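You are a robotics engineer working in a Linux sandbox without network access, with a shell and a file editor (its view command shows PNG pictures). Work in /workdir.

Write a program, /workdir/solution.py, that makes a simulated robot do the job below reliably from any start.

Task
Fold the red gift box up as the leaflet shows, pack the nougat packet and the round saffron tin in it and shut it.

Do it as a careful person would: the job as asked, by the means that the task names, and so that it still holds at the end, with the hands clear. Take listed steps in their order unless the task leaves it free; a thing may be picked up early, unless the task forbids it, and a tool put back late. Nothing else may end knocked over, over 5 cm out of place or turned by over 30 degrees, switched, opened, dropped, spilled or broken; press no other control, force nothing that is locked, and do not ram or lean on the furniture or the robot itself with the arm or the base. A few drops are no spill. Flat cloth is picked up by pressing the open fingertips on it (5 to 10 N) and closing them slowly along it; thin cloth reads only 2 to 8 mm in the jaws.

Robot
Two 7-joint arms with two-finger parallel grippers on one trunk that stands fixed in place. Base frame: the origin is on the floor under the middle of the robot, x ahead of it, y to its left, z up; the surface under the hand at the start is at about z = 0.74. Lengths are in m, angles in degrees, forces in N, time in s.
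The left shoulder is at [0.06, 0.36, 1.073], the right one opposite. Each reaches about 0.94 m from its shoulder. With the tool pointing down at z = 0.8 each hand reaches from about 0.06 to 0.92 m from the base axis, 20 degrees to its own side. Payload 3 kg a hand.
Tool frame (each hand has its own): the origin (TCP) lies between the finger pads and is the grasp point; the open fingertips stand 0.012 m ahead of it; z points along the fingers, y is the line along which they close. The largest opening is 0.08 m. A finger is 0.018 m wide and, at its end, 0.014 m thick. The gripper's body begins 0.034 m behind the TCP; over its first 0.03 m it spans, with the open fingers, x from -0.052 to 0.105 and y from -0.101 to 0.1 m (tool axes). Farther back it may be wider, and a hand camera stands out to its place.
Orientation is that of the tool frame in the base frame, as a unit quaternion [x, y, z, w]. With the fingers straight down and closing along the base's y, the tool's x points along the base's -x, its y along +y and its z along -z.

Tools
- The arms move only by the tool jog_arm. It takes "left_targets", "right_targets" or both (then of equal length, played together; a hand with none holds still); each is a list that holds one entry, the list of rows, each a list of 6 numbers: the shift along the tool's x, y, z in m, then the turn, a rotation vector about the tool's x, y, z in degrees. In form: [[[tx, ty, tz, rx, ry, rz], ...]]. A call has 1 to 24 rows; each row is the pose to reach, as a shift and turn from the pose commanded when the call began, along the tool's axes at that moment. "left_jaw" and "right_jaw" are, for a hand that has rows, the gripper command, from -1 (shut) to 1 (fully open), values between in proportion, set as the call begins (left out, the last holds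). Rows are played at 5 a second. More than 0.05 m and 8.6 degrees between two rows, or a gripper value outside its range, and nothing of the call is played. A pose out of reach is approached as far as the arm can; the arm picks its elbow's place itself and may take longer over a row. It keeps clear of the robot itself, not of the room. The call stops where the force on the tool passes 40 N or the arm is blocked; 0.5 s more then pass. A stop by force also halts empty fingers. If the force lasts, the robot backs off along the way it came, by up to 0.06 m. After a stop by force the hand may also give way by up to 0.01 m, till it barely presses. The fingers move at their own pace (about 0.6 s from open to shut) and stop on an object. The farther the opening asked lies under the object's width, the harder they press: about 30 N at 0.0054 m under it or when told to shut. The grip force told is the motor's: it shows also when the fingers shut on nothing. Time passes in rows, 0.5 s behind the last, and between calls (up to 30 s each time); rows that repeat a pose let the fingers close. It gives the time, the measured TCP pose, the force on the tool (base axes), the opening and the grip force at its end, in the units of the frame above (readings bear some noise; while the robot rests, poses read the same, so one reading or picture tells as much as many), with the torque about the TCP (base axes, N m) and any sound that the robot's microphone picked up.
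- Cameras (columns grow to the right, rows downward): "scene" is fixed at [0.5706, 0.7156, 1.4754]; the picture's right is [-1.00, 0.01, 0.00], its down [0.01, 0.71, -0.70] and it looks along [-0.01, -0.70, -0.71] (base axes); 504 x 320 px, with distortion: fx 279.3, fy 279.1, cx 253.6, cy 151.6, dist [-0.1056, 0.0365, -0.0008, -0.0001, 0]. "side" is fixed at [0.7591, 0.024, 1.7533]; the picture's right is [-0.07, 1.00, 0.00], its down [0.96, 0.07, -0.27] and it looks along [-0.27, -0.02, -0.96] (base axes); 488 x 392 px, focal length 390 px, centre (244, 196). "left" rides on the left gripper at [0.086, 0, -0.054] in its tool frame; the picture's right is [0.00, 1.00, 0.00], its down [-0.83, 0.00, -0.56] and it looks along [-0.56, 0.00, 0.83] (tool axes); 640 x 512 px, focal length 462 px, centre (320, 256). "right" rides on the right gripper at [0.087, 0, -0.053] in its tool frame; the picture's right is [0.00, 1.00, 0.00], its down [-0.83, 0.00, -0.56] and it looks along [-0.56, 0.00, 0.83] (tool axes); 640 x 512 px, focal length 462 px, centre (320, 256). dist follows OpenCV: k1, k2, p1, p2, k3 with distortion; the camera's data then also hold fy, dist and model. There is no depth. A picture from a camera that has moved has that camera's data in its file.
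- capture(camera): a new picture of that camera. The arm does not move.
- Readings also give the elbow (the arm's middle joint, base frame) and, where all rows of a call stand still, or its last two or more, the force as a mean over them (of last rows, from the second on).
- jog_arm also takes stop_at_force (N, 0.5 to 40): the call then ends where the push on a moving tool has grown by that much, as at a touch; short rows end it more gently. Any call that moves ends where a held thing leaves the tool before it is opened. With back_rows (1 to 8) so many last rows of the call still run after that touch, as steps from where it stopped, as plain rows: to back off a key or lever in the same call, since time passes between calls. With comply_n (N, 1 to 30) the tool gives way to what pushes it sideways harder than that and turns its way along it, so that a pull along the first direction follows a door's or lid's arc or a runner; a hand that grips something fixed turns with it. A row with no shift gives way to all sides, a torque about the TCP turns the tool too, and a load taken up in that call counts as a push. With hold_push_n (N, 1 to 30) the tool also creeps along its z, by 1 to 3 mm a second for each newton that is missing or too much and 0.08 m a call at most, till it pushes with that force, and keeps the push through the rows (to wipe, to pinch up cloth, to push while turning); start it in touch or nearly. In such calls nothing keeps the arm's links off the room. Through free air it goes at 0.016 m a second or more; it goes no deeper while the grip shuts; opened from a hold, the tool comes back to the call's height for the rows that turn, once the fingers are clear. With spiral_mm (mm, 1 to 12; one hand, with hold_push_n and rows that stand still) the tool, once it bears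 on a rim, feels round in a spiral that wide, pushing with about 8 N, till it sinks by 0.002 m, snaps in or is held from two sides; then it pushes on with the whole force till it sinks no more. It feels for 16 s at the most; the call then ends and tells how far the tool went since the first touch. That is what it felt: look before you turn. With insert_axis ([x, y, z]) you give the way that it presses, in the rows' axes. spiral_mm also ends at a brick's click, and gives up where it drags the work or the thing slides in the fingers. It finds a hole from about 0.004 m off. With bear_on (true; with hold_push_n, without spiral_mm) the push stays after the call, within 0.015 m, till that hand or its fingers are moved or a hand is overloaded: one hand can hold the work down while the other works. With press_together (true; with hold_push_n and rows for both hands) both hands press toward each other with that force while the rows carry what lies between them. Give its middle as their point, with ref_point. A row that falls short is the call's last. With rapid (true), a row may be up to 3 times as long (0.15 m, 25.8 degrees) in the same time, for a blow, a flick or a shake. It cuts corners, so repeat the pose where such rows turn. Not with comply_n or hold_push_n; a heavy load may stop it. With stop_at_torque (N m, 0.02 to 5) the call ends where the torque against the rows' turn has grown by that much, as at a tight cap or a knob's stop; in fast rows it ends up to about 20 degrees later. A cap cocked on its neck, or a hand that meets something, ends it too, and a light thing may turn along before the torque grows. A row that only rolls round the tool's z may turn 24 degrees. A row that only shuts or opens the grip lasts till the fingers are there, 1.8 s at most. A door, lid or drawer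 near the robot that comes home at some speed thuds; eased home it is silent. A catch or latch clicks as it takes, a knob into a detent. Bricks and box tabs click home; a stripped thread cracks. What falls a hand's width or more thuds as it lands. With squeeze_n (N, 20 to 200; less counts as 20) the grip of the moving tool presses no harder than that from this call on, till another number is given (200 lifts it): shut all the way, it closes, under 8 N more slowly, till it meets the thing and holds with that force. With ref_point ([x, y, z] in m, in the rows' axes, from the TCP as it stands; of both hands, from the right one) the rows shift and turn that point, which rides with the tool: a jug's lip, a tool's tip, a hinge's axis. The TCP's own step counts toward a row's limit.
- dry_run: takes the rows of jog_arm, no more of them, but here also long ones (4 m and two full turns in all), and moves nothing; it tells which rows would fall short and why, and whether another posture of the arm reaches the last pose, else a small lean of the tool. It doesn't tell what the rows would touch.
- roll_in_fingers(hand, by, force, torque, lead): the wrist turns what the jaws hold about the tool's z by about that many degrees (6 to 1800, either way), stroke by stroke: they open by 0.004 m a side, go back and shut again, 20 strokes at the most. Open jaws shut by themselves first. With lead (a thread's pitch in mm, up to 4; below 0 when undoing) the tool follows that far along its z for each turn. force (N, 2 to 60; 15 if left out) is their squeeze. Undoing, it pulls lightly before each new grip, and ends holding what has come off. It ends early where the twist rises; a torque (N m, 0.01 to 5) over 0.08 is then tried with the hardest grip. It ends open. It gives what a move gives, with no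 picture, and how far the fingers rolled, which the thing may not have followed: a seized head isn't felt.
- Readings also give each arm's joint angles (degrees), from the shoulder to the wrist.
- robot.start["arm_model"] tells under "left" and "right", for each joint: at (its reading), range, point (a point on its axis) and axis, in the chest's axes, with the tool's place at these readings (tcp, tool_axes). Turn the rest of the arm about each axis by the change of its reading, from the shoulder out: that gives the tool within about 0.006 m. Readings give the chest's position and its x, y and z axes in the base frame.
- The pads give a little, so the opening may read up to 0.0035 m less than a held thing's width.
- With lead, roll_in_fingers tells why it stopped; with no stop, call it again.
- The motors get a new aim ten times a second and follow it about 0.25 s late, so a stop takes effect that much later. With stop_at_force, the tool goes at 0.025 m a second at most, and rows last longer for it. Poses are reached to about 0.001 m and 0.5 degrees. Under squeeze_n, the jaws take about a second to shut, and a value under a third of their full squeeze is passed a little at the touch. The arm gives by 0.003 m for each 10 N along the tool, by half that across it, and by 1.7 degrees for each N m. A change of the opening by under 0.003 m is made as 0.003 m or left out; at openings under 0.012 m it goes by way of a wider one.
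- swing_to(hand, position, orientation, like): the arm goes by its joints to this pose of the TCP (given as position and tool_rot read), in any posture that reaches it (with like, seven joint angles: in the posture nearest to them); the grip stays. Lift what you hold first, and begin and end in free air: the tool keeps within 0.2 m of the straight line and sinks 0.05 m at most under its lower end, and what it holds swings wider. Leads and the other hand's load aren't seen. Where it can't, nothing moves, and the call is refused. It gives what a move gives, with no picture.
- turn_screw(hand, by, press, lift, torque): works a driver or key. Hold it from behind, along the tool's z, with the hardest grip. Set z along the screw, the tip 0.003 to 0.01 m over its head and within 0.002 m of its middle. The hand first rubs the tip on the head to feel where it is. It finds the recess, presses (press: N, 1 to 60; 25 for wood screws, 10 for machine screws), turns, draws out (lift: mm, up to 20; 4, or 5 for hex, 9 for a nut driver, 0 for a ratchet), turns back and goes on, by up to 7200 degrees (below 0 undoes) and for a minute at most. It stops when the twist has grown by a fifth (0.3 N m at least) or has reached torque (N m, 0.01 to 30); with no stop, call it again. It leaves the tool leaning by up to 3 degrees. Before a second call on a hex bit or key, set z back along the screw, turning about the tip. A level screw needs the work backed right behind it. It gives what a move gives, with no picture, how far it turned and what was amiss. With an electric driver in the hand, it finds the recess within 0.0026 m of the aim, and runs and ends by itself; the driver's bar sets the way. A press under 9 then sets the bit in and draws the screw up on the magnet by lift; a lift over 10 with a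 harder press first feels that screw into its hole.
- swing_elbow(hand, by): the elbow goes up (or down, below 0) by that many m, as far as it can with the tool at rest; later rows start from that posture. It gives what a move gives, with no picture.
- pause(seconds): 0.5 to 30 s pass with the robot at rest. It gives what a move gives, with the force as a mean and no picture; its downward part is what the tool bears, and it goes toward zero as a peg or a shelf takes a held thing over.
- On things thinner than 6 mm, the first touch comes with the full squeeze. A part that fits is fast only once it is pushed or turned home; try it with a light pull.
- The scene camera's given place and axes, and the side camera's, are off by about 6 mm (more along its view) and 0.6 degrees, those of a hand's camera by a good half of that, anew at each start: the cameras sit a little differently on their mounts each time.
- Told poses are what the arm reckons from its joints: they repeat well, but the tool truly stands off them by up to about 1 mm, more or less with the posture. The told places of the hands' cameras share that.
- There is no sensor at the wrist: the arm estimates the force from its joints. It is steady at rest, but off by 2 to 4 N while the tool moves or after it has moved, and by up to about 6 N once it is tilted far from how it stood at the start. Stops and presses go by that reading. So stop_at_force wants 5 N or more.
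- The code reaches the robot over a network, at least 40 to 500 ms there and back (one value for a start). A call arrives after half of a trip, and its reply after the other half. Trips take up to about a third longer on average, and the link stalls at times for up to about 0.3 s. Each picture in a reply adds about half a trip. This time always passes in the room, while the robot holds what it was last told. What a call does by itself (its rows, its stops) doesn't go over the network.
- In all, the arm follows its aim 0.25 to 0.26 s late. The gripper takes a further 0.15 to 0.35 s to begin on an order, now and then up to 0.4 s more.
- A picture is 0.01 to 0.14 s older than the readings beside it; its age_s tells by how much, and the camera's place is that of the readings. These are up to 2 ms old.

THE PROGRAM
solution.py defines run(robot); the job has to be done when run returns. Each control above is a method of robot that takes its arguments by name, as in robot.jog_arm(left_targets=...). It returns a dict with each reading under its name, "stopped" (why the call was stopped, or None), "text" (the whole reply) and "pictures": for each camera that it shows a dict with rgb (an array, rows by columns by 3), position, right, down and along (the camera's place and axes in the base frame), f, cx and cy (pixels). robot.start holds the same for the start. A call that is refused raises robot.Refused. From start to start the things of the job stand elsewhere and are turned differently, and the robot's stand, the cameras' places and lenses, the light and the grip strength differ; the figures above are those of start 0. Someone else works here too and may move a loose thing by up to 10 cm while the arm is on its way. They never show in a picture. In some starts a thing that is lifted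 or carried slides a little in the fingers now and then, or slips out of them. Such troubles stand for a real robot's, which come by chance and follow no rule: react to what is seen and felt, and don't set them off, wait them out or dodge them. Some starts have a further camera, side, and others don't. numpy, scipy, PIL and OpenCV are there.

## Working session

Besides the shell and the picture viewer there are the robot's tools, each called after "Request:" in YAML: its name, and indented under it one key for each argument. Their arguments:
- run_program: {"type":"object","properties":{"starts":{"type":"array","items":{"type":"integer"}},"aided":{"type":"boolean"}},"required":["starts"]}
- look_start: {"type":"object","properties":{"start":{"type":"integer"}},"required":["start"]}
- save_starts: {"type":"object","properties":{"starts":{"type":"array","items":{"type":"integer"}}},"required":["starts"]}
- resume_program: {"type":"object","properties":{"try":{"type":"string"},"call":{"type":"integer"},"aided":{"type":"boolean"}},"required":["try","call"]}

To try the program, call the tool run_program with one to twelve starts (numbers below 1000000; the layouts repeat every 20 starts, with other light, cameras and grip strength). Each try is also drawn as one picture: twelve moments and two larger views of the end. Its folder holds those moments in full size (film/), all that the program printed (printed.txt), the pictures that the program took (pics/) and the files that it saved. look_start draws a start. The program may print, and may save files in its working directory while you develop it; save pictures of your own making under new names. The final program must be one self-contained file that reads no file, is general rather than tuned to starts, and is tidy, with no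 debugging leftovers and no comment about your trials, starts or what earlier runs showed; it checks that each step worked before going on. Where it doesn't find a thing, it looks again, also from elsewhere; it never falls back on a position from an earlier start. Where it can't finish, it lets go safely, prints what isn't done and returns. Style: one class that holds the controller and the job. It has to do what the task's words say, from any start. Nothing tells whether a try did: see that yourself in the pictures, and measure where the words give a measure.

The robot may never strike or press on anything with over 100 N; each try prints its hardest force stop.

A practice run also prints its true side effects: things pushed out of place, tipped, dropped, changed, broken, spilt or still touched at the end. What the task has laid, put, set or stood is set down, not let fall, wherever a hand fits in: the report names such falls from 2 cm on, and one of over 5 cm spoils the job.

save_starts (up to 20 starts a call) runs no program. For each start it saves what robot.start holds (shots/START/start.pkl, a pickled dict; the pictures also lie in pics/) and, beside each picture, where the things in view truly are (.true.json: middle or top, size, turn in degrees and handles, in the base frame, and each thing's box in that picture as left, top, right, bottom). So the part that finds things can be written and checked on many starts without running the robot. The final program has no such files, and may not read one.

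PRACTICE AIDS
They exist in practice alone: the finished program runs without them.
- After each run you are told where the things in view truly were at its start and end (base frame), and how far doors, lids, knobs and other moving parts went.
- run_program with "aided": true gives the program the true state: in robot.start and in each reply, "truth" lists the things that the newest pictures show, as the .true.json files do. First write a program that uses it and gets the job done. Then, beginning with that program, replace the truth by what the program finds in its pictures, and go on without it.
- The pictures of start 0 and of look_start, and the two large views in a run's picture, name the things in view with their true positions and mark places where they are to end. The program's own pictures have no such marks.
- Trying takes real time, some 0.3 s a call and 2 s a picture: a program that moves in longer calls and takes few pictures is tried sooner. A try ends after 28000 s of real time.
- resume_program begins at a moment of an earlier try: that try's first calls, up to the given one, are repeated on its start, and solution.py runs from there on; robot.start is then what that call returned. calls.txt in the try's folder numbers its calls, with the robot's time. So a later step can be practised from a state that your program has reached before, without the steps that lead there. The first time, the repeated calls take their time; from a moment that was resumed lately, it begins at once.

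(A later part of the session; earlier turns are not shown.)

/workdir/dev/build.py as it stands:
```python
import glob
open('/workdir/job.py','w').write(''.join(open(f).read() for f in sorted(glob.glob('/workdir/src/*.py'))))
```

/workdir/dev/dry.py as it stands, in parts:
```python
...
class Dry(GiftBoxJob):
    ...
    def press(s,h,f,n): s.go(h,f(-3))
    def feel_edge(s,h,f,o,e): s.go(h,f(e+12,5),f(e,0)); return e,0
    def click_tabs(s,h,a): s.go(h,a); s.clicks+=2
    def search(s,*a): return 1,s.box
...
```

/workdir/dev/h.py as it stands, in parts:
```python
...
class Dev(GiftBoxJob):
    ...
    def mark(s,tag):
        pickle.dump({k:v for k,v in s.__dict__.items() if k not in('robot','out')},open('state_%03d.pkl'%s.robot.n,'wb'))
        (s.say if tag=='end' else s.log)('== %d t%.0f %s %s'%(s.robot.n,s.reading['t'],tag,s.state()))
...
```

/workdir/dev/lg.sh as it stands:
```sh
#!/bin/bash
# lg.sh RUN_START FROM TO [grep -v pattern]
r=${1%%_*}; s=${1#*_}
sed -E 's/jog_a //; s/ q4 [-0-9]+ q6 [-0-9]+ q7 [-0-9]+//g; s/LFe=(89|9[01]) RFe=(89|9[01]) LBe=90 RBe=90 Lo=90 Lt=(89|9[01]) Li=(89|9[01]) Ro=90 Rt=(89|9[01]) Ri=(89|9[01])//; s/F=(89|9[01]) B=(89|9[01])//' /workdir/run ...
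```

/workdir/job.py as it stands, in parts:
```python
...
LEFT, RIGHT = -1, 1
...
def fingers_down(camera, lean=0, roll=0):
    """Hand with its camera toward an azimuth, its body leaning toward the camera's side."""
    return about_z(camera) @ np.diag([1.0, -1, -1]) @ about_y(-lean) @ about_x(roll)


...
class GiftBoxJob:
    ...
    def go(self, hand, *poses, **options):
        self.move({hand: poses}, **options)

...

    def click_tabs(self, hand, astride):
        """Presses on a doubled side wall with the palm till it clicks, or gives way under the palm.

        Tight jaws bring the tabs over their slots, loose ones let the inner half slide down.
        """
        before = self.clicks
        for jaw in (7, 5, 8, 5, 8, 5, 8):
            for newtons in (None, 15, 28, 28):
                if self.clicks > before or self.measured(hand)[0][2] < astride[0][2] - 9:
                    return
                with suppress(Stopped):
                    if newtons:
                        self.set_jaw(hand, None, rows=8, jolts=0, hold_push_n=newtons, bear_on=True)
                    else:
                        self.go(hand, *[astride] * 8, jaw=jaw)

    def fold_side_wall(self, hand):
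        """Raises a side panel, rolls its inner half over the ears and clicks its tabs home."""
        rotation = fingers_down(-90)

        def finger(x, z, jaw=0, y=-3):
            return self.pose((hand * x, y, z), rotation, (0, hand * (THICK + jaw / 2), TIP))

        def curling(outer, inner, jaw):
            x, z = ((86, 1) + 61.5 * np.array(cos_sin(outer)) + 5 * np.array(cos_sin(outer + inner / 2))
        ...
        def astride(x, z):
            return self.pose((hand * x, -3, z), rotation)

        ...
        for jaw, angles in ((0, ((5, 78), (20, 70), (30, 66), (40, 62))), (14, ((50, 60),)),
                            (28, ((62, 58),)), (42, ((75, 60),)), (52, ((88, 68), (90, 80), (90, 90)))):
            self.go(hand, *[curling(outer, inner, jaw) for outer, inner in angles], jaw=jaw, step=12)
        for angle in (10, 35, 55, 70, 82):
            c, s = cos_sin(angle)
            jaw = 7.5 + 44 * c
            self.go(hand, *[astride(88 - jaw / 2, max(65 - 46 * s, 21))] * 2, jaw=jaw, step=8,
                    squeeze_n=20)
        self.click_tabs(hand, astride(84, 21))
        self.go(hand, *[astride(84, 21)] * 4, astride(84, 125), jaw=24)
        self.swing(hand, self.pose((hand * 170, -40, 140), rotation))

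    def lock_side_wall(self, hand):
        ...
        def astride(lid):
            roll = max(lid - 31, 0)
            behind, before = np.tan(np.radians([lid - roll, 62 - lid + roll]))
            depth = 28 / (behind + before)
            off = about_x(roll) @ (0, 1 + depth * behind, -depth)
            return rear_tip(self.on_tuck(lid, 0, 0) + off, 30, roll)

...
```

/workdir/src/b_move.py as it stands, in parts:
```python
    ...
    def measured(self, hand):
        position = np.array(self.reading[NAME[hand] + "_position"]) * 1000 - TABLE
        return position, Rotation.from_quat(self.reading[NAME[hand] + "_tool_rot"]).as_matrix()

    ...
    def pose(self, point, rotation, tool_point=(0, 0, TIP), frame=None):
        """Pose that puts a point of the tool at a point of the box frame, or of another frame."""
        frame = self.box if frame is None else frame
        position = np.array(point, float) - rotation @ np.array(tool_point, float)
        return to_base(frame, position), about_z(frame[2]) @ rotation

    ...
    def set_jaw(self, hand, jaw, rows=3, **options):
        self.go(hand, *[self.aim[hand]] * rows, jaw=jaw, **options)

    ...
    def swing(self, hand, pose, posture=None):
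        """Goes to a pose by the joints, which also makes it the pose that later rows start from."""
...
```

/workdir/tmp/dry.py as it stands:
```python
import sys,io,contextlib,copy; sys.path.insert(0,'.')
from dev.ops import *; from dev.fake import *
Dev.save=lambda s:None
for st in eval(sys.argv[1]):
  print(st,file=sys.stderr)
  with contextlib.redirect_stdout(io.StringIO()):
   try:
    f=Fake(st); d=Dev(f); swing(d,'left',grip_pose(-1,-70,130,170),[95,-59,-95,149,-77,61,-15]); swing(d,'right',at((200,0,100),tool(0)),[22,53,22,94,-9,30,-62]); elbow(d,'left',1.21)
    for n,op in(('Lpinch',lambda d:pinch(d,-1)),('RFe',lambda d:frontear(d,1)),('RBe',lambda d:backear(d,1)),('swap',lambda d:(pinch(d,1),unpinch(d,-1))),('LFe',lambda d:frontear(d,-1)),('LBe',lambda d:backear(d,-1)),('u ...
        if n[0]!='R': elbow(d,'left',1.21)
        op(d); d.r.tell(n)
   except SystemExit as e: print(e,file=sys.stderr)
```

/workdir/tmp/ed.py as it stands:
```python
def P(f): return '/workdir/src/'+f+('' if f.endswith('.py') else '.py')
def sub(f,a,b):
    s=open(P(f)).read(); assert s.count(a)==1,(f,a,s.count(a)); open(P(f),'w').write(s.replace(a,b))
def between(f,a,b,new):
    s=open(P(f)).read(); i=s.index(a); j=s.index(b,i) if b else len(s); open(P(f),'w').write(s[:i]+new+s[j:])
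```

```bash
cd /workdir; cat > tmp/ck.py <<'E'
import re,glob,sys,numpy as np
for f in sorted(sum([glob.glob('runs/%s_start*/log.txt'%r) for r in sys.argv[1:]],[])):
    L=open(f).read().split('\n#'); st={}; out={}; err=''; done=set()
    for b in L:
        m=re.findall(r'\n      \[.*',b)
        if m: st=dict((k,int(v)) for k,v in re.findall(r'(\w+)=(-?\d+)',m[-1])); err=m[-1].strip().split(']')[0][1:]
        h=re.match(r'(\d+) jog_a (click_tabs|fold_side_wall):(\d+) \| (\w) p\[ *(-?\d+) +(-?\d+) +(-?\d+)\] F\[ *(-?\d+) +(-?\d+) +(-?\d+)\] w(\d+)',b)
        if h and h[2]=='click_tabs' and abs(int(h[5]))>70:
            S=h[4].upper()
            o,t,i=[st.get(S+k,0) for k in 'oti']
            if S not in out: out[S]=['#'+h[1]+'['+err+']']
            out[S].append('%d/%d w%s f%s%s'%(t,t+i,h[11],h[10],'!' if 'limit' in b else '~' if 'left the' in b else '')+(' CLICK' if 'click,' in b or 'heard: click' in b else ''))
    for S,v in out.items(): print(f[5:-8].replace('_start',':').ljust(8),S,' | '.join(v[:9]))
E
python tmp/ck.py 098 100 101
```

```text
098:0    L #237[-1 -0 -1] | 52/178 w7 f-1~ | 71/179 w8 f13 | 74/179 w8 f26 | 74/179 w8 f26 | 74/179 w8 f29 | 69/180 w6 f0! | 72/180 w6 f27 | 76/181 w6 f29
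098:0    R #290[-0 +1 -0] | 53/179 w6 f1~ | 54/180 w6 f1 | 76/179 w7 f15 | 91/179 w8 f27 CLICK
098:15   L #301[-2 +1 +0] | 52/178 w7 f1 | 62/179 w7 f13 | 74/179 w8 f29 | 74/179 w8 f29 | 74/179 w7 f26 | 74/179 w7 f15 | 74/179 w7 f29 | 74/179 w7 f29
098:15   R #353[+1 +1 +0] | 53/180 w6 f-1~ | 54/180 w6 f0 | 74/179 w8 f15 | 73/179 w8 f28 | 73/179 w8 f27 | 73/179 w8 f27 | 76/180 w6 f15 | 77/181 w6 f27
098:17   L #309[-1 -1 +0] | 53/179 w6 f-2~ | 53/179 w7 f-1 | 68/179 w7 f15 | 91/180 w7 f28 CLICK
098:17   R #358[-0 +0 -0] | 0/37 w9 f-1 | 0/37 w9 f15 | 0/37 w9 f27 | 0/37 w9 f27 | 0/37 w7 f26 | 0/37 w7 f14 | 0/37 w6 f28 | 0/37 w6 f28
098:3    L #270[-0 +1 +0] | 52/178 w7 f0~ | 62/178 w7 f14 | 91/181 w8 f27 CLICK
098:3    R #317[+1 +0 +0] | 53/179 w7 f2~ | 53/179 w6 f0 | 59/179 w7 f14 | 74/179 w8 f28 | 74/179 w8 f28 | 74/179 w8 f28 | 78/181 w6 f16 | 77/180 w6 f28
098:6    L #266[-1 -0 +0] | 49/176 w11 f2~ | 52/178 w7 f2 | 70/178 w8 f14 | 74/179 w8 f28 | 74/179 w8 f28 | 74/179 w8 f28 | 78/181 w6 f15 | 88/180 w6 f27 CLICK
098:6    R #318[+2 +1 -0] | 53/179 w6 f1~ | 53/179 w7 f0 | 70/179 w8 f14 | 73/178 w8 f27 | 73/178 w8 f29 | 73/178 w8 f28 | 68/180 w6 f2! | 68/180 w6 f28
098:9    L #418[-1 -1 -0] | 49/176 w11 f1~ | 53/179 w7 f-1 | 78/179 w7 f14 | 91/180 w7 f27 CLICK
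098:9    R #465[+1 -1 -0] | 52/178 w7 f1~ | 62/178 w7 f15 | 64/180 w7 f4! | 89/180 w8 f27 CLICK
100:10   L #247[-0 +0 +0] | 53/179 w6 f2~ | 54/179 w7 f1 | 65/179 w7 f16 | 91/180 w7 f28 CLICK
100:10   R #295[+1 -1 +0] | 52/178 w7 f0~ | 53/179 w7 f0 | 65/179 w7 f14 | 73/178 w8 f29 | 74/179 w8 f29 | 74/179 w8 f28 | 77/180 w6 f16 | 79/181 w6 f28
100:14   L #241[-1 +0 +0] | 51/178 w7 f1 | 61/179 w7 f14 | 74/178 w8 f27 | 74/178 w8 f29 | 79/180 w6 f29 | 79/180 w6 f14 | 80/180 w6 f29 | 81/180 w6 f26
100:14   R #294[+0 +1 -0] | 52/178 w7 f0~ | 54/179 w7 f-1 | 62/179 w7 f14 | 73/179 w8 f27 | 73/179 w8 f28 | 73/179 w8 f28 | 78/181 w6 f16 | 78/180 w6 f28
100:16   L #324[-1 -2 +0] | 52/178 w8 f1~ | 91/180 w7 f17 CLICK
100:16   R #369[+1 -1 +0] | 51/178 w7 f1 | 52/178 w7 f0~ | 58/178 w7 f14 | 73/178 w8 f29 | 73/178 w8 f29 | 73/178 w8 f29 | 76/180 w6 f15 | 78/180 w6 f28
100:17   L #360[-1 -1 +1] | 47/174 w12 f0~ | 52/178 w7 f-1 | 63/179 w7 f15 | 91/180 w8 f28 CLICK
100:17   R #406[+1 +0 -0] | 53/178 w7 f1~ | 52/178 w7 f-1 | 65/178 w8 f15 | 73/178 w8 f28 | 73/178 w8 f29 | 73/178 w8 f28 | 78/180 w6 f14 | 79/180 w6 f29
100:3    L #286[+1 +1 +0] | 52/178 w7 f-1~ | 61/179 w7 f16 | 74/179 w8 f29 | 74/179 w8 f29 | 78/180 w6 f29 | 78/180 w6 f13 | 78/180 w6 f26 | 79/181 w6 f27
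100:3    R #339[+0 -1 +0] | 53/179 w6 f4~ | 51/178 w7 f2 | 56/179 w7 f15 | 69/180 w6 f3! | 90/179 w8 f29 CLICK
100:5    L #310[-0 +1 +1] | 48/175 w12 f2~ | 53/178 w7 f1 | 60/179 w7 f14 | 66/180 w6 f3! | 91/180 w7 f28 CLICK
100:5    R #358[+2 -2 +0] | 51/177 w8 f-2~ | 73/179 w7 f17 | 73/179 w8 f27 | 73/179 w8 f26 | 73/179 w8 f26 | 77/181 w6 f15 | 77/181 w6 f28 | 77/181 w6 f27
100:8    L #288[-1 +0 +0] | 48/176 w8 f-1~ | 51/177 w8 f-1 | 74/178 w8 f14 | 74/178 w8 f28 | 74/178 w8 f28 | 74/178 w8 f26 | 74/178 w8 f14 | 74/178 w8 f28
100:8    R #347[+1 -2 +0] | 50/177 w8 f1 | 54/177 w8 f15 | 74/177 w9 f28 | 74/177 w9 f28 | 66/180 w6 f6 | 70/180 w7 f16 | 90/180 w7 f26 CLICK
100:9    L #282[-0 +0 -0] | 51/178 w7 f0 | 62/179 w7 f15 | 88/180 w7 f-2! CLICK
100:9    R #327[+1 -1 -0] | 53/179 w6 f1~ | 55/180 w6 f1 | 57/180 w6 f15 | 91/181 w7 f29 CLICK
101:100  L #253[-2 -0 +0] | 49/176 w11 f1~ | 53/179 w7 f0 | 60/178 w7 f14 | 74/178 w8 f29 | 74/178 w8 f28 | 92/181 w6 f24 CLICK
101:100  R #305[+1 -0 -0] | 46/174 w11 f0~ | 58/178 w7 f14 | 74/178 w8 f28 | 67/179 w7 f2! | 65/180 w6 f-2 | 76/180 w6 f14 | 89/180 w7 f28 CLICK
101:101  L #284[-2 +0 +0] | 50/178 w7 f0~ | 53/179 w7 f-1 | 69/179 w7 f15 | 74/179 w8 f27 | 74/179 w8 f29 | 74/179 w8 f29 | 69/180 w7 f2! | 90/180 w8 f28 CLICK
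101:101  R #336[-0 +1 +0] | 52/178 w8 f0~ | 89/180 w7 f14 CLICK
101:102  L #379[-0 -0 +0] | 52/179 w6 f-1~ | 67/178 w8 f0! | 69/179 w7 f-1! | 90/180 w8 f28 CLICK
101:102  R #428[+1 -1 -0] | 50/177 w8 f-1~ | 73/178 w8 f15 | 73/178 w8 f28 | 73/178 w8 f28 | 73/178 w8 f29 | 78/180 w6 f14 | 89/180 w6 f29 CLICK
101:104  L #244[-1 -0 -0] | 49/177 w8 f0~ | 89/180 w8 f12 CLICK
101:104  R #289[+0 +1 -0] | 50/177 w8 f0~ | 59/179 w7 f14 | 74/179 w8 f29 | 74/178 w8 f26 | 74/179 w7 f27 | 78/181 w6 f14 | 80/181 w6 f28 | 81/180 w6 f28
101:105  L #288[-1 -1 -0] | 51/178 w7 f3 | 70/179 w8 f15 | 70/180 w7 f6! | 90/180 w8 f29 CLICK
101:105  R #335[+0 -0 -0] | 48/175 w12 f-1~ | 53/179 w7 f-2 | 89/180 w8 f16 CLICK
101:107  L #282[-1 +2 +1] | 49/175 w12 f0~ | 51/177 w8 f0 | 54/178 w8 f15 | 71/178 w8 f26 | 74/178 w8 f28 | 74/178 w8 f28 | 74/178 w8 f15 | 74/178 w8 f28
101:107  R #342[+2 +0 +0] | 46/174 w12 f0~ | 53/179 w7 f-2~ | 65/178 w8 f15 | 64/179 w7 f2! | 67/180 w7 f1! | 62/180 w6 f-3 | 62/180 w6 f15 | 62/180 w6 f30
101:111  L #318[-3 +2 +1] | 51/178 w7 f0 | 58/178 w7 f14 | 74/178 w8 f29 | 74/178 w8 f29 | 74/179 w7 f29 | 78/180 w6 f15 | 88/180 w6 f27 CLICK
101:111  R #368[+1 +1 +0] | 51/178 w7 f1 | 54/178 w7 f15 | 64/179 w7 f3! | 73/179 w8 f27 | 71/180 w6 f3! | 69/180 w6 f-1 | 76/180 w6 f16 | 89/181 w7 f28 CLICK
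101:112  L #281[-0 +1 -0] | 48/175 w12 f-2~ | 50/177 w7 f-1 | 67/178 w8 f14 | 74/178 w9 f28 | 68/180 w7 f1! | 66/180 w6 f-1 | 80/180 w7 f14 | 90/180 w7 f28 CLICK
101:112  R #331[+1 +0 -0] | 48/175 w12 f1~ | 52/178 w7 f0 | 63/178 w7 f15 | 74/178 w9 f28 | 74/178 w9 f28 | 74/178 w9 f28 | 78/180 w7 f2! | 88/180 w7 f28 CLICK
101:113  L #242[-1 +1 +1] | 51/178 w8 f-1 | 74/179 w8 f14 | 68/180 w7 f2~ | 90/180 w8 f26 CLICK
101:113  R #290[+2 +0 +0] | 48/176 w8 f2 | 53/179 w6 f1~ | 54/177 w8 f16 | 73/177 w9 f29 | 74/177 w9 f28 | 74/177 w9 f28 | 74/178 w8 f18 | 74/178 w8 f29
101:115  L #280[-2 +0 +1] | 50/177 w8 f0 | 57/178 w8 f15 | 68/179 w8 f1~ | 90/181 w8 f19 CLICK
101:115  R #327[+0 +0 -0] | 44/173 w12 f1~ | 53/179 w7 f0~ | 53/179 w7 f1 | 69/179 w8 f15 | 73/179 w8 f28 | 73/179 w8 f28 | 73/179 w8 f28 | 79/181 w6 f15
101:118  L #283[-2 +1 -0] | 52/178 w7 f-3~ | 74/178 w8 f14 | 74/178 w8 f28 | 74/178 w8 f28 | 74/178 w8 f29 | 74/178 w7 f15 | 74/178 w7 f29 | 74/178 w7 f28
101:118  R #351[+1 +1 -0] | 50/177 w8 f0 | 57/177 w8 f14 | 74/178 w8 f27 | 74/178 w8 f29 | 74/178 w8 f29 | 74/178 w8 f16 | 74/178 w8 f27 | 74/178 w8 f27
101:119  L #281[-1 +0 -0] | 48/175 w12 f0~ | 52/178 w7 f-1 | 74/179 w8 f16 | 74/179 w8 f29 | 74/179 w8 f27 | 74/179 w8 f27 | 74/179 w7 f14 | 88/180 w6 f30 CLICK
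101:119  R #332[+1 +0 -0] | 52/179 w6 f0~ | 52/178 w7 f-1 | 73/178 w8 f10 | 73/178 w9 f29 | 73/178 w9 f27 | 73/178 w9 f27 | 81/181 w6 f16 | 90/181 w6 f28 CLICK
```

```bash
cd /workdir; cp -r src src_101; cat > tmp/e1.py <<'E'
from ed import *
between('g_sides','    def click_tabs(self','    def fold_side_wall(self','''    def click_tabs(self, hand, over):
        """Presses on a doubled side wall with the palm till it clicks, or gives way under the palm.

        Tight jaws bring the tabs over their slots while no load is on them; loose jaws then let the
        inner half slide down.
        """
        before = self.clicks
        for newtons in (24, 26, 28, 28, 30, 30, 32, 32):
            with suppress(Stopped):
                self.go(hand, *[over(0)] * 6, jaw=3)
                self.press(hand, over, newtons)
                self.set_jaw(hand, 8.5, rows=6)
            if self.clicks > before or self.measured(hand)[0][2] < over(-9)[0][2]:
                return

''')
sub('g_sides','''        self.click_tabs(hand, astride(84, 21))
        self.go(hand, *[astride(84, 21)] * 4, astride(84, 125), jaw=24)
        self.swing(hand, self.pose((hand * 170, -40, 140), rotation))
''','''        self.click_tabs(hand, lambda z: astride(84.5, 21 + z))
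        self.go(hand, *[astride(84, 21)] * 4, astride(84, 125), self.pose((hand * 170, -40, 140), rotation),
                jaw=24)
''')
E
cd tmp; python e1.py; cd ..; sed -i 's/def click_tabs(s,h,a): s.go(h,a); /def click_tabs(s,h,a): s.go(h,a(0)); /' dev/dry.py; python dev/build.py; python dev/dry.py | grep wall
cat > solution.py <<'E'
import sys; sys.path.insert(0,"/workdir")
from dev.h import *
def run(robot):
    d=Dev(robot,resume=(101,113,248),at=289,box=(498.6,315.6,-78.2))
    d.aim[LEFT]=(d.aim[LEFT][0]-(0,0,2),d.aim[LEFT][1])
    over=lambda z: d.pose((84.5,-3,21+z),fingers_down(-90))
    d.click_tabs(RIGHT,over)
    d.mark('end')
E
grep -A3 "^#258\|^#259\|^#260\|^#261" runs/101_start113/log.txt | grep fit
```

```text
fold_front_wall   sig 0.073 mrg  42 gap  39 low 151 q6   9 q4 106..126 14:214 13:240 8:251 9:252 11:265
raise_back_wall   sig 0.074 mrg   1 gap  65 low 146 q6  15 q4  74..156 14:7 9:10 15:20 8:55 17:58
crease_back_wall  sig 0.129 mrg   8 gap  42 low 161 q6  67 q4 109..153 9:44 13:75 15:98 11:119 17:137
straighten_walls  sig 0.039 mrg  16 gap  94 low 199 q6  19 q4  88..158 9:58 13:62 11:94 15:102 8:122
fold_left_wall    sig 0.078 mrg  28 gap -10 low 128 q6  30 q4  89..141 14:39 8:94 3:98 9:100 13:110
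fold_right_wall   sig 0.072 mrg  16 gap -10 low 153 q6  31 q4  65..157 14:113 9:134 13:143 11:175 3:175
#259 pause refit:443
#260 captu refit:443 left
#261 captu refit:443 right
   fit 34 [498.6 315.6 -78.2] [+2 +0 +0] F=9
```

Request:
resume_program:
  try: "101_start113"
  call: 289
  aided: true

```text
start 113: the program ran to its end; ended at 643 s after 16 calls; force stops 0; side effects: gift box front is still touched; gift box right roll is still touched; picture: runs/102_start113/film.png
truly, at the start (base frame, m): red gift box middle [0.472, 0.203, 0.741], turned -7.0 degrees; nougat packet middle [0.494, -0.176, 0.759], turned 118.0 degrees; red gift box inside top [0.473, 0.207, 0.742], turned -7.0 degrees; round saffron tin middle [0.577, -0.124, 0.758], turned 130.0 degrees; gift board middle [0.532, -0.152, 0.744], turned 122.0 degrees; red gift box back wall middle [0.483, 0.29, 0.741], turned to -0.0 degrees (shut 90.0, open 0.0); red gift box left back ear middle [0.376, 0.302, 0.741], turned to 0.0 degrees (shut 90.0, open 0.0); red gift box left outer wall middle [0.356, 0.219, 0.741], turned to -0.0 degrees (shut 90.0, open 0.0); red gift box lid middle [0.494, 0.375, 0.741], turned to 0.0 degrees (shut 90.0, open 0.0); red gift box left wall top middle [0.323, 0.223, 0.741], turned to 0.0 degrees (shut 90.0, open 0.0); red gift box left lid wing middle [0.394, 0.389, 0.741], turned to 0.0 degrees (shut 90.0, open 0.0); red gift box right back ear middle [0.59, 0.274, 0.741], turned to 0.0 degrees (shut 90.0, open 0.0); red gift box front wall middle [0.461, 0.118, 0.741], turned to 0.0 degrees (shut 90.0, open 0.0); red gift box right outer wall middle [0.588, 0.188, 0.741], turned to -0.0 degrees (shut 90.0, open 0.0); red gift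 box left front ear middle [0.354, 0.133, 0.741], turned to -0.0 degrees (shut 90.0, open 0.0); red gift box left inner wall middle [0.29, 0.227, 0.741], turned to 0.0 degrees (shut 90.0, open 0.0)
truly, at the end (base frame, m): red gift box middle [0.499, 0.315, 0.741], turned -78.0 degrees; nougat packet middle [0.494, -0.176, 0.759], turned 118.0 degrees; red gift box inside top [0.503, 0.315, 0.742], turned -78.0 degrees; round saffron tin middle [0.577, -0.124, 0.758], turned 130.0 degrees; red gift box right inner wall middle [0.516, 0.236, 0.773], turned to 91.5 degrees (shut 90.0, open 0.0); red gift box right outer wall middle [0.518, 0.231, 0.772], turned to 89.6 degrees (shut 90.0, open 0.0); red gift box right front ear middle [0.486, 0.226, 0.771], turned to 89.5 degrees (shut 90.0, open 0.0); red gift box right wall top middle [0.517, 0.233, 0.803], turned to 87.8 degrees (shut 90.0, open 0.0); red gift box right back ear middle [0.548, 0.24, 0.771], turned to 89.5 degrees (shut 90.0, open 0.0); red gift box front wall middle [0.445, 0.303, 0.772], turned to 89.7 degrees (shut 90.0, open 0.0); red gift box left front ear middle [0.451, 0.39, 0.771], turned to 89.5 degrees (shut 90.0, open 0.0); red gift box left inner wall middle [0.482, 0.394, 0.773], turned to 90.2 degrees (shut 90.0, open 0.0); red gift box left wall top middle [0.482, 0.396, 0.803], turned to 89.1 degrees (shut 90.0, open 0.0); red gift box left outer wall middle [0.481, 0.399, 0.772], turned to 89.6 degrees (shut 90.0, open 0.0); red gift box left back ear middle [0.513, 0.403, 0.771], turned to 89.5 degrees (shut 90.0, open 0.0); red gift box back wall middle [0.555, 0.326, 0.772], turned to 89.3 degrees (shut 90.0, open 0.0)
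truly, parts that move: red gift box back wall turns from 90 (shut) to 0 (open) degrees: -0 at the start, -0 to 150.2 on the way, 89.3 at the end; red gift box left back ear turns from 90 (shut) to 0 (open) degrees: 0 at the start, -23.2 to 155.8 on the way, 89.5 at the end; red gift box left outer wall turns from 90 (shut) to 0 (open) degrees: -0 at the start, -0.6 to 90.5 on the way, 89.6 at the end; red gift box lid turns from 90 (shut) to 0 (open) degrees: 0 at the start, 0 to 8 on the way, 1.2 at the end; red gift box left wall top turns from 90 (shut) to 0 (open) degrees: 0 at the start, -0.4 to 90 on the way, 89.1 at the end; red gift box left lid wing turns from 90 (shut) to 0 (open) degrees: 0 at the start, 0 to 1.3 on the way, 1.3 at the end; red gift box right back ear turns from 90 (shut) to 0 (open) degrees: 0 at the start, -23.2 to 155.2 on the way, 89.5 at the end; red gift box front wall turns from 90 (shut) to 0 (open) degrees: 0 at the start, 0 to 146.6 on the way, 89.7 at the end
== 305 t642 end [+1 +0 +0] F=90 B=89 LFe=90 RFe=90 LBe=90 RBe=90 Lo=90 Lt=89 Li=90 Ro=90 Rt=88 Ri=92
```

```bash
cd /workdir; W=260 dev/lg.sh 102_113 289 325 'pause|feel_edge' | sed -E 's/LFe=90 |LBe=90 |Lo=90 Lt=[0-9]+ Li=[0-9]+ //g; s/; the commanded pose is now the measured one//; s/\(the readings are from after the stop\)//'
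```

```text
#290 click_tabs:910 r p[85 -3 32] F[-2 1 2] w6 [+2 +0 +0] RFe=90 RBe=90 Ro=90 Rt=54 Ri=126
#291 press:301 r p[85 -3 32] F[1 -2 10] w6 [+2 +0 +0] RFe=90 RBe=90 Ro=90 Rt=54 Ri=125
#292 press:301 r p[85 -3 32] F[2 -2 18] w6 [+2 +0 +0] RFe=90 RBe=90 Ro=90 Rt=55 Ri=124
#293 press:301 r p[85 -3 32] F[5 -6 26] w6 [+2 +0 +0] RFe=90 RBe=90 Ro=90 Rt=56 Ri=124
#294 click_tabs:912 r p[84 -2 32] F[-2 1 4] w8 [+1 +0 +0] RFe=90 RBe=90 Ro=90 Rt=52 Ri=125
#295 click_tabs:910 r p[85 -4 32] F[-3 0 2] w6 [+2 +0 +0] RFe=90 RBe=90 Ro=90 Rt=54 Ri=126
#296 press:301 r p[85 -3 32] F[-1 -4 8] w6 [+2 +0 +0] RFe=90 RBe=90 Ro=90 Rt=54 Ri=125
#297 press:301 r p[84 -3 32] F[2 -6 18] w6 [+1 +0 +0] RFe=90 RBe=90 Ro=90 Rt=55 Ri=124
#298 press:301 r p[84 -2 32] F[5 -10 27] w6 [+1 +0 +0] RFe=90 RBe=90 Ro=90 Rt=58 Ri=122
#299 click_tabs:912 r p[84 -2 32] F[-2 1 4] w9 [+1 +0 +0] RFe=90 RBe=90 Ro=90 Rt=52 Ri=126
#300 click_tabs:910 r p[85 -3 32] F[-3 0 2] w6 [+2 +0 +0] RFe=90 RBe=90 Ro=90 Rt=54 Ri=126
#301 press:301 r p[85 -3 32] F[0 -1 7] w6 [+2 +0 +0] RFe=90 RBe=90 Ro=90 Rt=54 Ri=125
#302 press:301 r p[84 -3 32] F[4 -6 18] w6 [+2 +0 +0] RFe=90 RBe=90 Ro=90 Rt=55 Ri=124
#303 press:301 r p[85 -2 32] F[5 -7 27] w6 [+2 +0 +0] RFe=90 RBe=90 Ro=90 Rt=59 Ri=121
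#304 press:301 r p[84 -2 31] F[5 -8 27] w6 [+1 +0 +0] RFe=90 RBe=90 Ro=90 Rt=70 Ri=111
#305 click_tabs:912 r p[84 -1 30] F[0 2 0] w9 >> heard: click, click [+1 +0 +0] RFe=90 RBe=90 Ro=90 Rt=88 Ri=92
```

```bash
cd /workdir; sed -i "s/' | '.join(v\[:9\])/' | '.join(v[7:20]) if len(v)>9 else '-'/" tmp/ck.py; python tmp/ck.py 100 101 | grep -v ' -$' | cut -c1-250
```

```text
100:10   R 77/180 w6 f16 | 79/181 w6 f28 | 81/181 w6 f28 | 94/181 w9 f27 CLICK
100:14   L 80/180 w6 f29 | 81/180 w6 f26 | 91/180 w9 f26 CLICK
100:14   R 78/181 w6 f16 | 78/180 w6 f28 | 79/180 w6 f28 | 92/180 w9 f26 CLICK
100:16   R 76/180 w6 f15 | 78/180 w6 f28 | 80/180 w6 f27 | 92/181 w9 f25 CLICK
100:17   R 78/180 w6 f14 | 79/180 w6 f29 | 81/180 w6 f28 | 93/180 w9 f27 CLICK
100:3    L 78/180 w6 f26 | 79/181 w6 f27 | 94/181 w9 f24 CLICK
100:5    R 77/181 w6 f28 | 77/181 w6 f27 | 95/180 w9 f24 CLICK
100:8    L 74/178 w8 f14 | 74/178 w8 f28 | 74/178 w8 f27 | 73/178 w10 f29 | 73/179 w10 f15 | 73/178 w10 f29 | 73/178 w10 f26 | 74/178 w8 f27 | 77/180 w6 f13 | 89/181 w7 f30 CLICK
101:104  R 80/181 w6 f28 | 81/180 w6 f28 | 91/180 w9 f24 CLICK
101:107  L 74/178 w8 f15 | 74/178 w8 f28 | 74/178 w8 f28 | 74/178 w8 f28 | 74/178 w8 f15 | 74/178 w8 f28 | 73/179 w8 f3! | 68/180 w6 f-1 | 68/180 w6 f15 | 70/180 w6 f27 | 73/181 w6 f28 | 88/180 w9 f24 CLICK
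101:107  R 62/180 w6 f15 | 62/180 w6 f30 | 62/180 w6 f28 | 92/179 w9 f22 CLICK
101:113  R 74/178 w8 f18 | 74/178 w8 f29 | 74/178 w8 f29 | 73/178 w9 f27 | 73/178 w9 f14 | 73/178 w9 f28 | 73/178 w9 f28 | 74/178 w8 f27 | 74/178 w8 f14 | 74/178 w8 f28 | 74/178 w8 f28 | 74/179 w9 f29 | 74/179 w8 f15
101:115  R 73/179 w8 f28 | 79/181 w6 f15 | 81/180 w6 f27 | 84/181 w6 f28 | 92/179 w9 f27 CLICK
101:118  L 74/178 w7 f29 | 74/178 w7 f28 | 73/179 w9 f26 | 73/179 w9 f16 | 73/178 w9 f26 | 73/178 w9 f29 | 74/179 w7 f27 | 74/178 w7 f14 | 74/179 w7 f27 | 74/179 w7 f30 | 74/179 w9 f30 | 68/179 w7 f0! | 71/179 w7 f0!
101:118  R 74/178 w8 f27 | 74/178 w8 f27 | 73/178 w9 f29 | 74/179 w8 f15 | 73/178 w9 f29 | 73/178 w9 f29 | 74/178 w8 f28 | 74/178 w8 f14 | 74/178 w8 f28 | 74/178 w8 f29 | 73/178 w9 f28 | 73/178 w8 f18 | 69/179 w8 f2!
```

```bash
cd /workdir; cat > tmp/e1.py <<'E'
from ed import *
between('g_sides','    def click_tabs(self','    def fold_side_wall(self','''    def click_tabs(self, hand):
        """Presses on a doubled side wall with the palm till it clicks, or gives way under the palm.

        The jaws draw the tabs over their slots while little load is on them, and let the inner
        half slide down once it bears the whole push.
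        """
        before, top = self.clicks, self.measured(hand)[0][2]
        for push in (28, 28, 30, 30, 32, 32):
            for jaw, newtons in ((4, 0), (None, push), (None, push), (8, 0), (None, push), (None, 5)):
                if self.clicks > before or self.measured(hand)[0][2] < top - 9:
                    return
                with suppress(Stopped):
                    load = dict(hold_push_n=newtons, bear_on=True) if newtons else {}
                    self.set_jaw(hand, jaw, rows=8, jolts=0, **load)

''')
sub('g_sides','''        self.click_tabs(hand, lambda z: astride(84.5, 21 + z))
        self.go(hand, *[astride(84, 21)] * 4, astride(84, 125), self.pose((hand * 170, -40, 140), rotation),
                jaw=24)
''','''        self.go(hand, *[astride(84.5, 21)] * 4, jaw=7.5)
        self.click_tabs(hand)
        self.go(hand, *[astride(84, 21)] * 4, astride(84, 125), jaw=24)
        self.swing(hand, self.pose((hand * 170, -40, 140), rotation))
''')
E
cd tmp; python e1.py; cd ..; sed -i 's/def click_tabs(s,h,a): s.go(h,a(0)); /def click_tabs(s,h): /' dev/dry.py; python dev/build.py; python dev/dry.py | grep t_wall
cat > solution.py <<'E'
import sys; sys.path.insert(0,"/workdir")
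from dev.h import *
def run(robot):
    d=Dev(robot,resume=(101,113,248),at=289,box=(498.6,315.6,-78.2))
    d.aim[LEFT]=(d.aim[LEFT][0]-(0,0,2),d.aim[LEFT][1])
    over=lambda z: d.pose((84.5,-3,21+z),fingers_down(-90))
    d.go(RIGHT,*[over(0)]*4,jaw=7.5)
    d.click_tabs(RIGHT)
    d.mark('end')
E
cat > tmp/l.sh <<'E'
#!/bin/bash
W=${W:-260} /workdir/dev/lg.sh $1 $2 $3 "${4:-pause|feel_edge}" | sed -E 's/LFe=90 |LBe=90 |RFe=90 |RBe=90 |tuck=[0-9] |Lo=90 Lt=[0-9]+ Li=[0-9]+ //g; s/; the commanded pose is now the measured one//; s/\(the readings are from after the stop\)//; s/the force on the tool passed its limit/LIMIT/'
E
chmod +x tmp/l.sh
```

```text
fold_front_wall   sig 0.073 mrg  42 gap  39 low 151 q6   9 q4 106..126 14:214 13:240 8:251 9:252 11:265
fold_left_wall    sig 0.078 mrg  28 gap -10 low 128 q6  30 q4  89..140 14:39 8:94 3:98 9:100 13:110
fold_right_wall   sig 0.072 mrg  16 gap -10 low 153 q6  31 q4  65..157 14:113 9:134 13:143 11:175 3:175
```

Request:
resume_program:
  try: "101_start113"
  call: 289
  aided: true

```text
start 113: the program ran to its end; ended at 618 s after 3 calls; force stops 0; side effects: gift box front is still touched; gift box right side is still touched; gift box right inner is still touched; gift box right roll is still touched; picture: runs/103_start113/film.png
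truly, at the start (base frame, m): red gift box middle [0.472, 0.203, 0.741], turned -7.0 degrees; nougat packet middle [0.494, -0.176, 0.759], turned 118.0 degrees; red gift box inside top [0.473, 0.207, 0.742], turned -7.0 degrees; round saffron tin middle [0.577, -0.124, 0.758], turned 130.0 degrees; gift board middle [0.532, -0.152, 0.744], turned 122.0 degrees; red gift box back wall middle [0.483, 0.29, 0.741], turned to -0.0 degrees (shut 90.0, open 0.0); red gift box left back ear middle [0.376, 0.302, 0.741], turned to 0.0 degrees (shut 90.0, open 0.0); red gift box left outer wall middle [0.356, 0.219, 0.741], turned to -0.0 degrees (shut 90.0, open 0.0); red gift box lid middle [0.494, 0.375, 0.741], turned to 0.0 degrees (shut 90.0, open 0.0); red gift box left wall top middle [0.323, 0.223, 0.741], turned to 0.0 degrees (shut 90.0, open 0.0); red gift box left lid wing middle [0.394, 0.389, 0.741], turned to 0.0 degrees (shut 90.0, open 0.0); red gift box right back ear middle [0.59, 0.274, 0.741], turned to 0.0 degrees (shut 90.0, open 0.0); red gift box front wall middle [0.461, 0.118, 0.741], turned to 0.0 degrees (shut 90.0, open 0.0); red gift box right outer wall middle [0.588, 0.188, 0.741], turned to -0.0 degrees (shut 90.0, open 0.0); red gift box left front ear middle [0.354, 0.133, 0.741], turned to -0.0 degrees (shut 90.0, open 0.0); red gift box left inner wall middle [0.29, 0.227, 0.741], turned to 0.0 degrees (shut 90.0, open 0.0)
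truly, at the end (base frame, m): red gift box middle [0.499, 0.314, 0.741], turned -78.0 degrees; nougat packet middle [0.494, -0.176, 0.759], turned 118.0 degrees; round saffron tin middle [0.577, -0.124, 0.758], turned 130.0 degrees; red gift box right outer wall middle [0.517, 0.231, 0.772], turned to 90.3 degrees (shut 90.0, open 0.0); red gift box right inner wall middle [0.516, 0.235, 0.773], turned to 91.5 degrees (shut 90.0, open 0.0); red gift box right front ear middle [0.486, 0.226, 0.77], turned to 89.8 degrees (shut 90.0, open 0.0); red gift box right wall top middle [0.516, 0.233, 0.803], turned to 88.9 degrees (shut 90.0, open 0.0); red gift box front wall middle [0.444, 0.303, 0.772], turned to 89.8 degrees (shut 90.0, open 0.0); red gift box left outer wall middle [0.481, 0.399, 0.772], turned to 89.6 degrees (shut 90.0, open 0.0); red gift box back wall middle [0.554, 0.326, 0.772], turned to 89.2 degrees (shut 90.0, open 0.0); red gift box right lid wing middle [0.575, 0.228, 0.859], turned to 0.0 degrees (shut 90.0, open 0.0); red gift box lid middle [0.554, 0.326, 0.858], turned to 1.2 degrees (shut 90.0, open 0.0); red gift box left lid wing middle [0.533, 0.425, 0.859], turned to 1.3 degrees (shut 90.0, open 0.0); red gift box tuck flap middle [0.552, 0.326, 0.941], turned to 2.6 degrees (shut 90.0, open 0.0); gift box leaflet middle [0.831, 0.163, 0.873], turned -77.0 degrees; gift board middle [0.532, -0.152, 0.744], turned 122.0 degrees
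truly, parts that move: red gift box back wall turns from 90 (shut) to 0 (open) degrees: -0 at the start, -0 to 89.2 on the way, 89.2 at the end; red gift box left back ear turns from 90 (shut) to 0 (open) degrees: 0 at the start, 0 to 0 on the way, 0 at the end; red gift box left outer wall turns from 90 (shut) to 0 (open) degrees: -0 at the start, -0 to 89.6 on the way, 89.6 at the end; red gift box lid turns from 90 (shut) to 0 (open) degrees: 0 at the start, 0 to 1.2 on the way, 1.2 at the end; red gift box left wall top turns from 90 (shut) to 0 (open) degrees: 0 at the start, 0 to 0 on the way, 0 at the end; red gift box left lid wing turns from 90 (shut) to 0 (open) degrees: 0 at the start, 0 to 1.3 on the way, 1.3 at the end; red gift box right back ear turns from 90 (shut) to 0 (open) degrees: 0 at the start, 0 to 0 on the way, 0 at the end; red gift box front wall turns from 90 (shut) to 0 (open) degrees: 0 at the start, 0 to 90 on the way, 89.8 at the end
== 292 t618 end [+2 +0 +0] F=90 B=89 tuck=3 RFe=90 Lo=90 Ro=90 Rt=89 Ri=92
```

```bash
cd /workdir; tmp/l.sh 103_113 289 340
```

```text
#290 r p[84 -4 32] F[-2 2 1] w8 [+3 -0 +0] Lo=90 Ro=90 Rt=48 Ri=128
#291 click_tabs:914 r p[85 -3 32] F[0 1 1] w6 [+2 +0 +0] Lo=90 Ro=90 Rt=54 Ri=126
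#292 click_tabs:914 r p[84 -2 30] F[8 -8 29] w7 >> heard: click, click [+2 +0 +0] Lo=90 Ro=90 Rt=89 Ri=92
```

```bash
cd /workdir; cat > solution.py <<'E'
import sys; sys.path.insert(0,"/workdir")
from dev.h import *
def run(robot):
    d=Dev(robot,resume=(101,113,248),at=289,box=(498.6,315.6,-78.2))
    d.aim[LEFT]=(d.aim[LEFT][0]-(0,0,2),d.aim[LEFT][1])
    over=lambda z: d.pose((84,-3,21+z),fingers_down(-90))
    d.go(RIGHT,*[over(0)]*4,jaw=9)
    for n in (15,28,5): d.set_jaw(RIGHT,None,rows=8,hold_push_n=n,bear_on=True)
    d.click_tabs(RIGHT)
    d.mark('end')
E
tmp/l.sh 101_102 1 125 'pause|feel_edge|hover|survey' | cut -c1-200; tmp/l.sh 101_112 345 412 | cut -c1-220
```

```text
#2 locate_blank:494 left
#3 locate_blank:494 right
#4 locate_blank:494 scene match 0.85 fit 126 [482.4 196.5 26. ] [-0 +5 -0]
#7 locate_leaflet:504 left
#8 locate_leaflet:504 right leaflet [800 800 800 800 800 800 800 800 800 800 800 800 800 800] goal [450. 242.2 -38. ]
#23 confirm_blank:522 left
#24 confirm_blank:522 right fit 116 [479.7 200.3 25.5] [+1 +1 +1]
#25 drag_blank:581 l p[93 250 52] F[0 0 0] w0 r p[-155 -82 52] F[3 -1 0] w0 [+1 +1 +1]
#27 confirm_blank:522 left
#28 confirm_blank:522 right fit 71 [479.7 199.9 25.4] [+1 +1 +1]
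#29 drag_blank:581 l p[93 250 18] F[-1 1 0] w0 r p[-155 -81 18] F[1 0 0] w0
#30 feel_mat:311 l p[93 249 12] F[-1 1 5] w0
#31 feel_mat:311 r p[-155 -81 12] F[2 -2 3] w0
#32 drag_blank:585 l p[93 249 12] F[0 1 0] w0 r p[-155 -81 12] F[2 -1 2] w0
#33 drag_blank:587 l p[91 242 12] F[-1 1 -1] w0 r p[-149 -69 12] F[3 0 -1] w0 >> stopped in row 6 (left hand): LIMIT at 40 N  [-1 +3 -0]
#34 drag_blank:589 l p[92 242 172] F[0 -1 -1] w0 r p[-149 -69 173] F[2 1 -3] w0
#36 locate_blank:494 left
#37 locate_blank:494 right
#38 locate_blank:494 scene match 0.77 fit 97 [481.7 206.9 24.8] [-5 -3 +0]
#41 locate_leaflet:504 left
#42 locate_leaflet:504 right leaflet [800 800 800 800 800 800 800 800 800 800 800 800 800 800] goal [450. 242.2 -38. ]
#57 confirm_blank:522 left
#58 confirm_blank:522 right fit 123 [478. 201.8 24.7] [+0 +0 +0]
#59 drag_blank:581 l p[93 249 52] F[-1 1 1] w0 r p[-155 -80 52] F[3 -2 2] w0 [+0 +0 +0]
#61 confirm_blank:522 left
#62 confirm_blank:522 right fit 72 [478.5 201.7 24.7] [-0 +0 +0]
#63 drag_blank:581 l p[93 250 18] F[0 -1 1] w0 r p[-154 -81 18] F[2 1 2] w0 [-0 +0 +0]
#64 feel_mat:311 l p[93 250 12] F[-2 0 6] w0
#65 feel_mat:311 r p[-155 -81 12] F[2 -1 2] w0
#66 drag_blank:585 l p[93 250 12] F[0 -1 0] w0 r p[-155 -81 12] F[2 -1 0] w0
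#67 drag_blank:587 l p[163 212 13] F[-3 1 -1] w0 r p[-168 -1 13] F[2 -1 0] w0 [-6 +23 -17]
#68 drag_blank:587 l p[173 204 13] F[0 2 0] w0 r p[-170 10 12] F[1 -1 0] w0 [-7 +26 -20]
#69 feel_mat:311 l p[86 243 13] F[-2 1 2] w0 [-6 +6 +4]
#70 feel_mat:311 r p[-148 -74 12] F[2 -1 1] w0
#71 drag_blank:585 l p[86 243 13] F[-2 0 0] w0 r p[-148 -74 12] F[2 -1 0] w0
#72 drag_blank:587 l p[97 240 13] F[-2 1 -1] w0 r p[-153 -65 12] F[2 0 0] w0 [-8 +8 +1]
#73 drag_blank:589 l p[85 243 172] F[0 0 -1] w0 r p[-148 -74 173] F[2 1 0] w0 [-7 +6 +4]
#75 locate_blank:494 left
#76 locate_blank:494 right
#77 locate_blank:494 scene match 0.86 fit 76 [464.4 227.5 1.8] [-5 -3 +0]
#80 locate_leaflet:504 left
#81 locate_leaflet:504 right leaflet [800 800 800 800 800 800 800 800 800 800 800 800 800 800] goal [450. 242.2 -38. ]
#96 confirm_blank:522 left
#97 confirm_blank:522 right fit 181 [459.2 223.7 1.8] [-0 +0 +0]
#98 drag_blank:581 l p[-93 250 52] F[1 0 0] w0 r p[155 -80 52] F[0 1 2] w0
#100 confirm_blank:522 left
#101 confirm_blank:522 right fit 69 [459.2 223.8 2. ] [-0 +0 +0]
#102 drag_blank:581 l p[-93 250 18] F[0 0 0] w0 r p[154 -79 19] F[2 1 0] w0
#103 feel_mat:311 l p[-93 250 12] F[-2 -1 6] w0
#104 feel_mat:311 r p[154 -80 12] F[1 2 2] w0
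#105 drag_blank:585 l p[-93 250 12] F[-1 -1 -1] w0 r p[154 -80 12] F[1 2 1] w0
#106 drag_blank:587 l p[-2 266 13] F[-1 0 -1] w0 r p[109 -112 12] F[1 0 0] w0 [-5 +3 -19]
#107 drag_blank:587 l p[10 266 12] F[-1 -2 0] w0 r p[102 -116 12] F[4 2 2] w0 [-6 +4 -22]
#108 feel_mat:311 l p[-86 243 12] F[-1 -2 3] w0 [+1 -4 +1]
#109 feel_mat:311 r p[147 -73 12] F[3 3 4] w0
#110 drag_blank:585 l p[-86 243 12] F[0 -2 0] w0 r p[147 -73 12] F[3 3 2] w0
#111 drag_blank:587 l p[-41 258 12] F[0 -1 0] w0 r p[126 -98 12] F[2 0 1] w0 >> stopped in row 14 (left hand): LIMIT at 40 N  [-5 -2 -10]
#112 drag_blank:589 l p[-42 258 172] F[1 -1 -1] w0 r p[127 -97 173] F[2 2 1] w0
#114 locate_blank:494 left
#115 locate_blank:494 right
#116 locate_blank:494 scene match 0.86 fit 164 [448.4 228.3 -31.3] [-1 +3 +0]
#119 locate_leaflet:504 left
#120 locate_leaflet:504 right leaflet [800 800 800 800 800 800 800 800 800 800 800 800 800 800] goal [450. 242.2 -38. ]
#345 find_gift:976 r p[400 -19 330] F[2 1 0] w68 [-1 -1 +0] Ro=90 Rt=88 Ri=91 nou[367 -10 19] rou[404 80 18]
#347 find_gift:977 right spot 0.23 [480.4 -158.2 243. ] [-0.4 1.2]
#348 find_gift:976 r p[400 -19 330] F[1 2 2] w68
#350 find_gift:977 right spot 0.11 [572.1 -194.6 180. ] [-2.1 0.6]
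#351 find_gift:976 r p[400 -19 330] F[1 2 2] w68
#353 find_gift:977 right spot 0.23 [480.4 -158.2 243. ] [-0.4 1.2]
#354 take_gift:999 r p[378 -14 119] F[2 3 3] w68
#356 sight_gift:988 right spot 0.27 [480.7 -156.5 243. ] [-0.7 -0.5]
#357 take_gift:1003 r p[376 -14 61] F[3 0 0] w68 [-1 -1 +0] Ro=90 Rt=88 Ri=91 nou[381 17 19] rou[404 80 18]
#359 sight_gift:988 right spot 0.27 [509. -170.2 243. ] [-2. -0.8]
#360 take_gift:1005 r p[391 15 58] F[3 3 1] w68
#361 take_gift:1006 r p[391 14 39] F[-1 1 2] w68 >> stopped in row 1 (right hand): the force on the tool changed by as much as was asked; the commanded pose now lies on the row's line, as far along as the tool got [-1 -1
#362 rise:317 r p[391 15 190] F[1 1 0] w68
#363 locate_box:1032 r p[104 -85 147] F[2 2 3] w68
#365 locate_box:1033 right match 0.77 fit 67 [490.1 212.4 -90.3] [+1 -1 +0] F=9
#366 packed:1052 r p[-1 -24 142] F[1 1 0] w68 [+1 -1 +0] Ro=90 Rt=88 Ri=91 nou[383 19 19] rou[407 82 18]
#368 packed:1053 right spot 0.06 [444.8 198.6 90. ] [62.2 -369.6]
#369 find_gift:976 r p[401 -17 330] F[2 2 3] w68
#371 find_gift:977 right spot 0.22 [508.4 -170.8 243. ] [-1.4 -0.2]
#372 find_gift:976 r p[402 -17 330] F[3 1 2] w68
#374 find_gift:977 right spot 0.11 [572.1 -194.6 180. ] [-2.1 -0.4]
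#375 find_gift:976 r p[402 -17 330] F[3 1 2] w68
#377 find_gift:977 right spot 0.11 [572.1 -194.6 153. ] [-2.1 -0.4]
#378 take_gift:999 r p[405 83 120] F[-1 4 2] w68
#380 sight_gift:988 right spot 0.53 [569.6 -194.3 153. ] [0.4 -0.7]
#381 take_gift:1003 r p[405 81 62] F[-1 1 2] w68
#383 sight_gift:988 right spot 0.67 [569.9 -194. 153. ] [0.1 -1. ]
#384 take_gift:1005 r p[405 81 58] F[2 3 3] w68
#385 take_gift:1006 r p[405 82 30] F[1 3 3] w68
#386 take_gift:1007 r p[405 81 30] F[1 3 3] w50 [+1 -1 +0] Ro=90 Rt=88 Ri=91 nou[383 19 19] rou[406 82 18]
#387 take_gift:1008 r p[405 81 64] F[2 2 0] w50 [+1 -1 +0] Ro=90 Rt=88 Ri=91 nou[383 19 19] rou[406 82 53]
#388 make_room:1073 r p[418 107 64] F[1 2 2] w50 [+1 -1 +0] Ro=90 Rt=88 Ri=91 nou[383 19 19] rou[418 108 53]
#389 set_down:1061 r p[417 106 29] F[1 3 1] w50 >> stopped in row 2 (right hand): the force on the tool changed by as much as was asked; the commanded pose now lies on the row's line, as far along as the tool got [+1 -1 
#390 set_down:1062 r p[417 106 29] F[1 3 0] w56
#391 rise:317 r p[417 106 189] F[1 2 0] w56
#392 find_gift:976 r p[403 -18 330] F[3 1 2] w68
#394 find_gift:977 right spot 0.22 [508.4 -170.8 243. ] [-1.4 -0.2]
#395 take_gift:999 r p[393 15 120] F[0 2 2] w68
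#397 sight_gift:988 right spot 0.28 [508. -169.8 243. ] [-1. -1.2]
#398 take_gift:1003 r p[392 15 61] F[3 1 2] w68
#400 sight_gift:988 right spot 0.28 [509. -168.1 243. ] [-2. -2.9]
#401 take_gift:1005 r p[391 17 58] F[2 1 1] w68
#402 take_gift:1006 r p[390 16 30] F[1 0 2] w68
#403 take_gift:1007 r p[390 16 30] F[1 0 2] w47
#404 take_gift:1008 r p[390 16 64] F[1 1 1] w47 [+1 -1 +0] Ro=90 Rt=88 Ri=91 nou[383 19 54] rou[418 107 18]
#405 put_gift:1021 r p[-30 -6 51] F[4 2 1] w47 [+1 -1 +0] Ro=90 Rt=88 Ri=91 nou[-31 2 40]tilt6 rou[418 107 18]
#406 put_gift:1024 r p[-30 -6 28] F[2 2 2] w47 [+1 -1 +0] Ro=90 Rt=88 Ri=91 nou[-31 2 17]tilt6 rou[418 107 18]
#407 put_gift:1025 r p[-30 -6 28] F[2 2 2] w52 [-4 -2 -1] Ro=90 Rt=88 Ri=91 nou[-32 2 12] rou[418 107 18]
#408 put_gift:1026 r p[-30 -6 87] F[2 2 2] w52 [-4 -2 -1] Ro=90 Rt=88 Ri=91 nou[-31 2 12] rou[418 107 18]
#409 locate_box:1032 r p[106 -85 146] F[2 0 1] w52
#411 locate_box:1033 right match 0.73 fit 67 [488.5 217. -91.4] [+1 -0 +0] F=9
#412 packed:1052 r p[0 -24 142] F[2 2 2] w52 [+1 -0 +0] Ro=90 Rt=88 Ri=91 nou[-26 3 12] rou[420 116 18]
```

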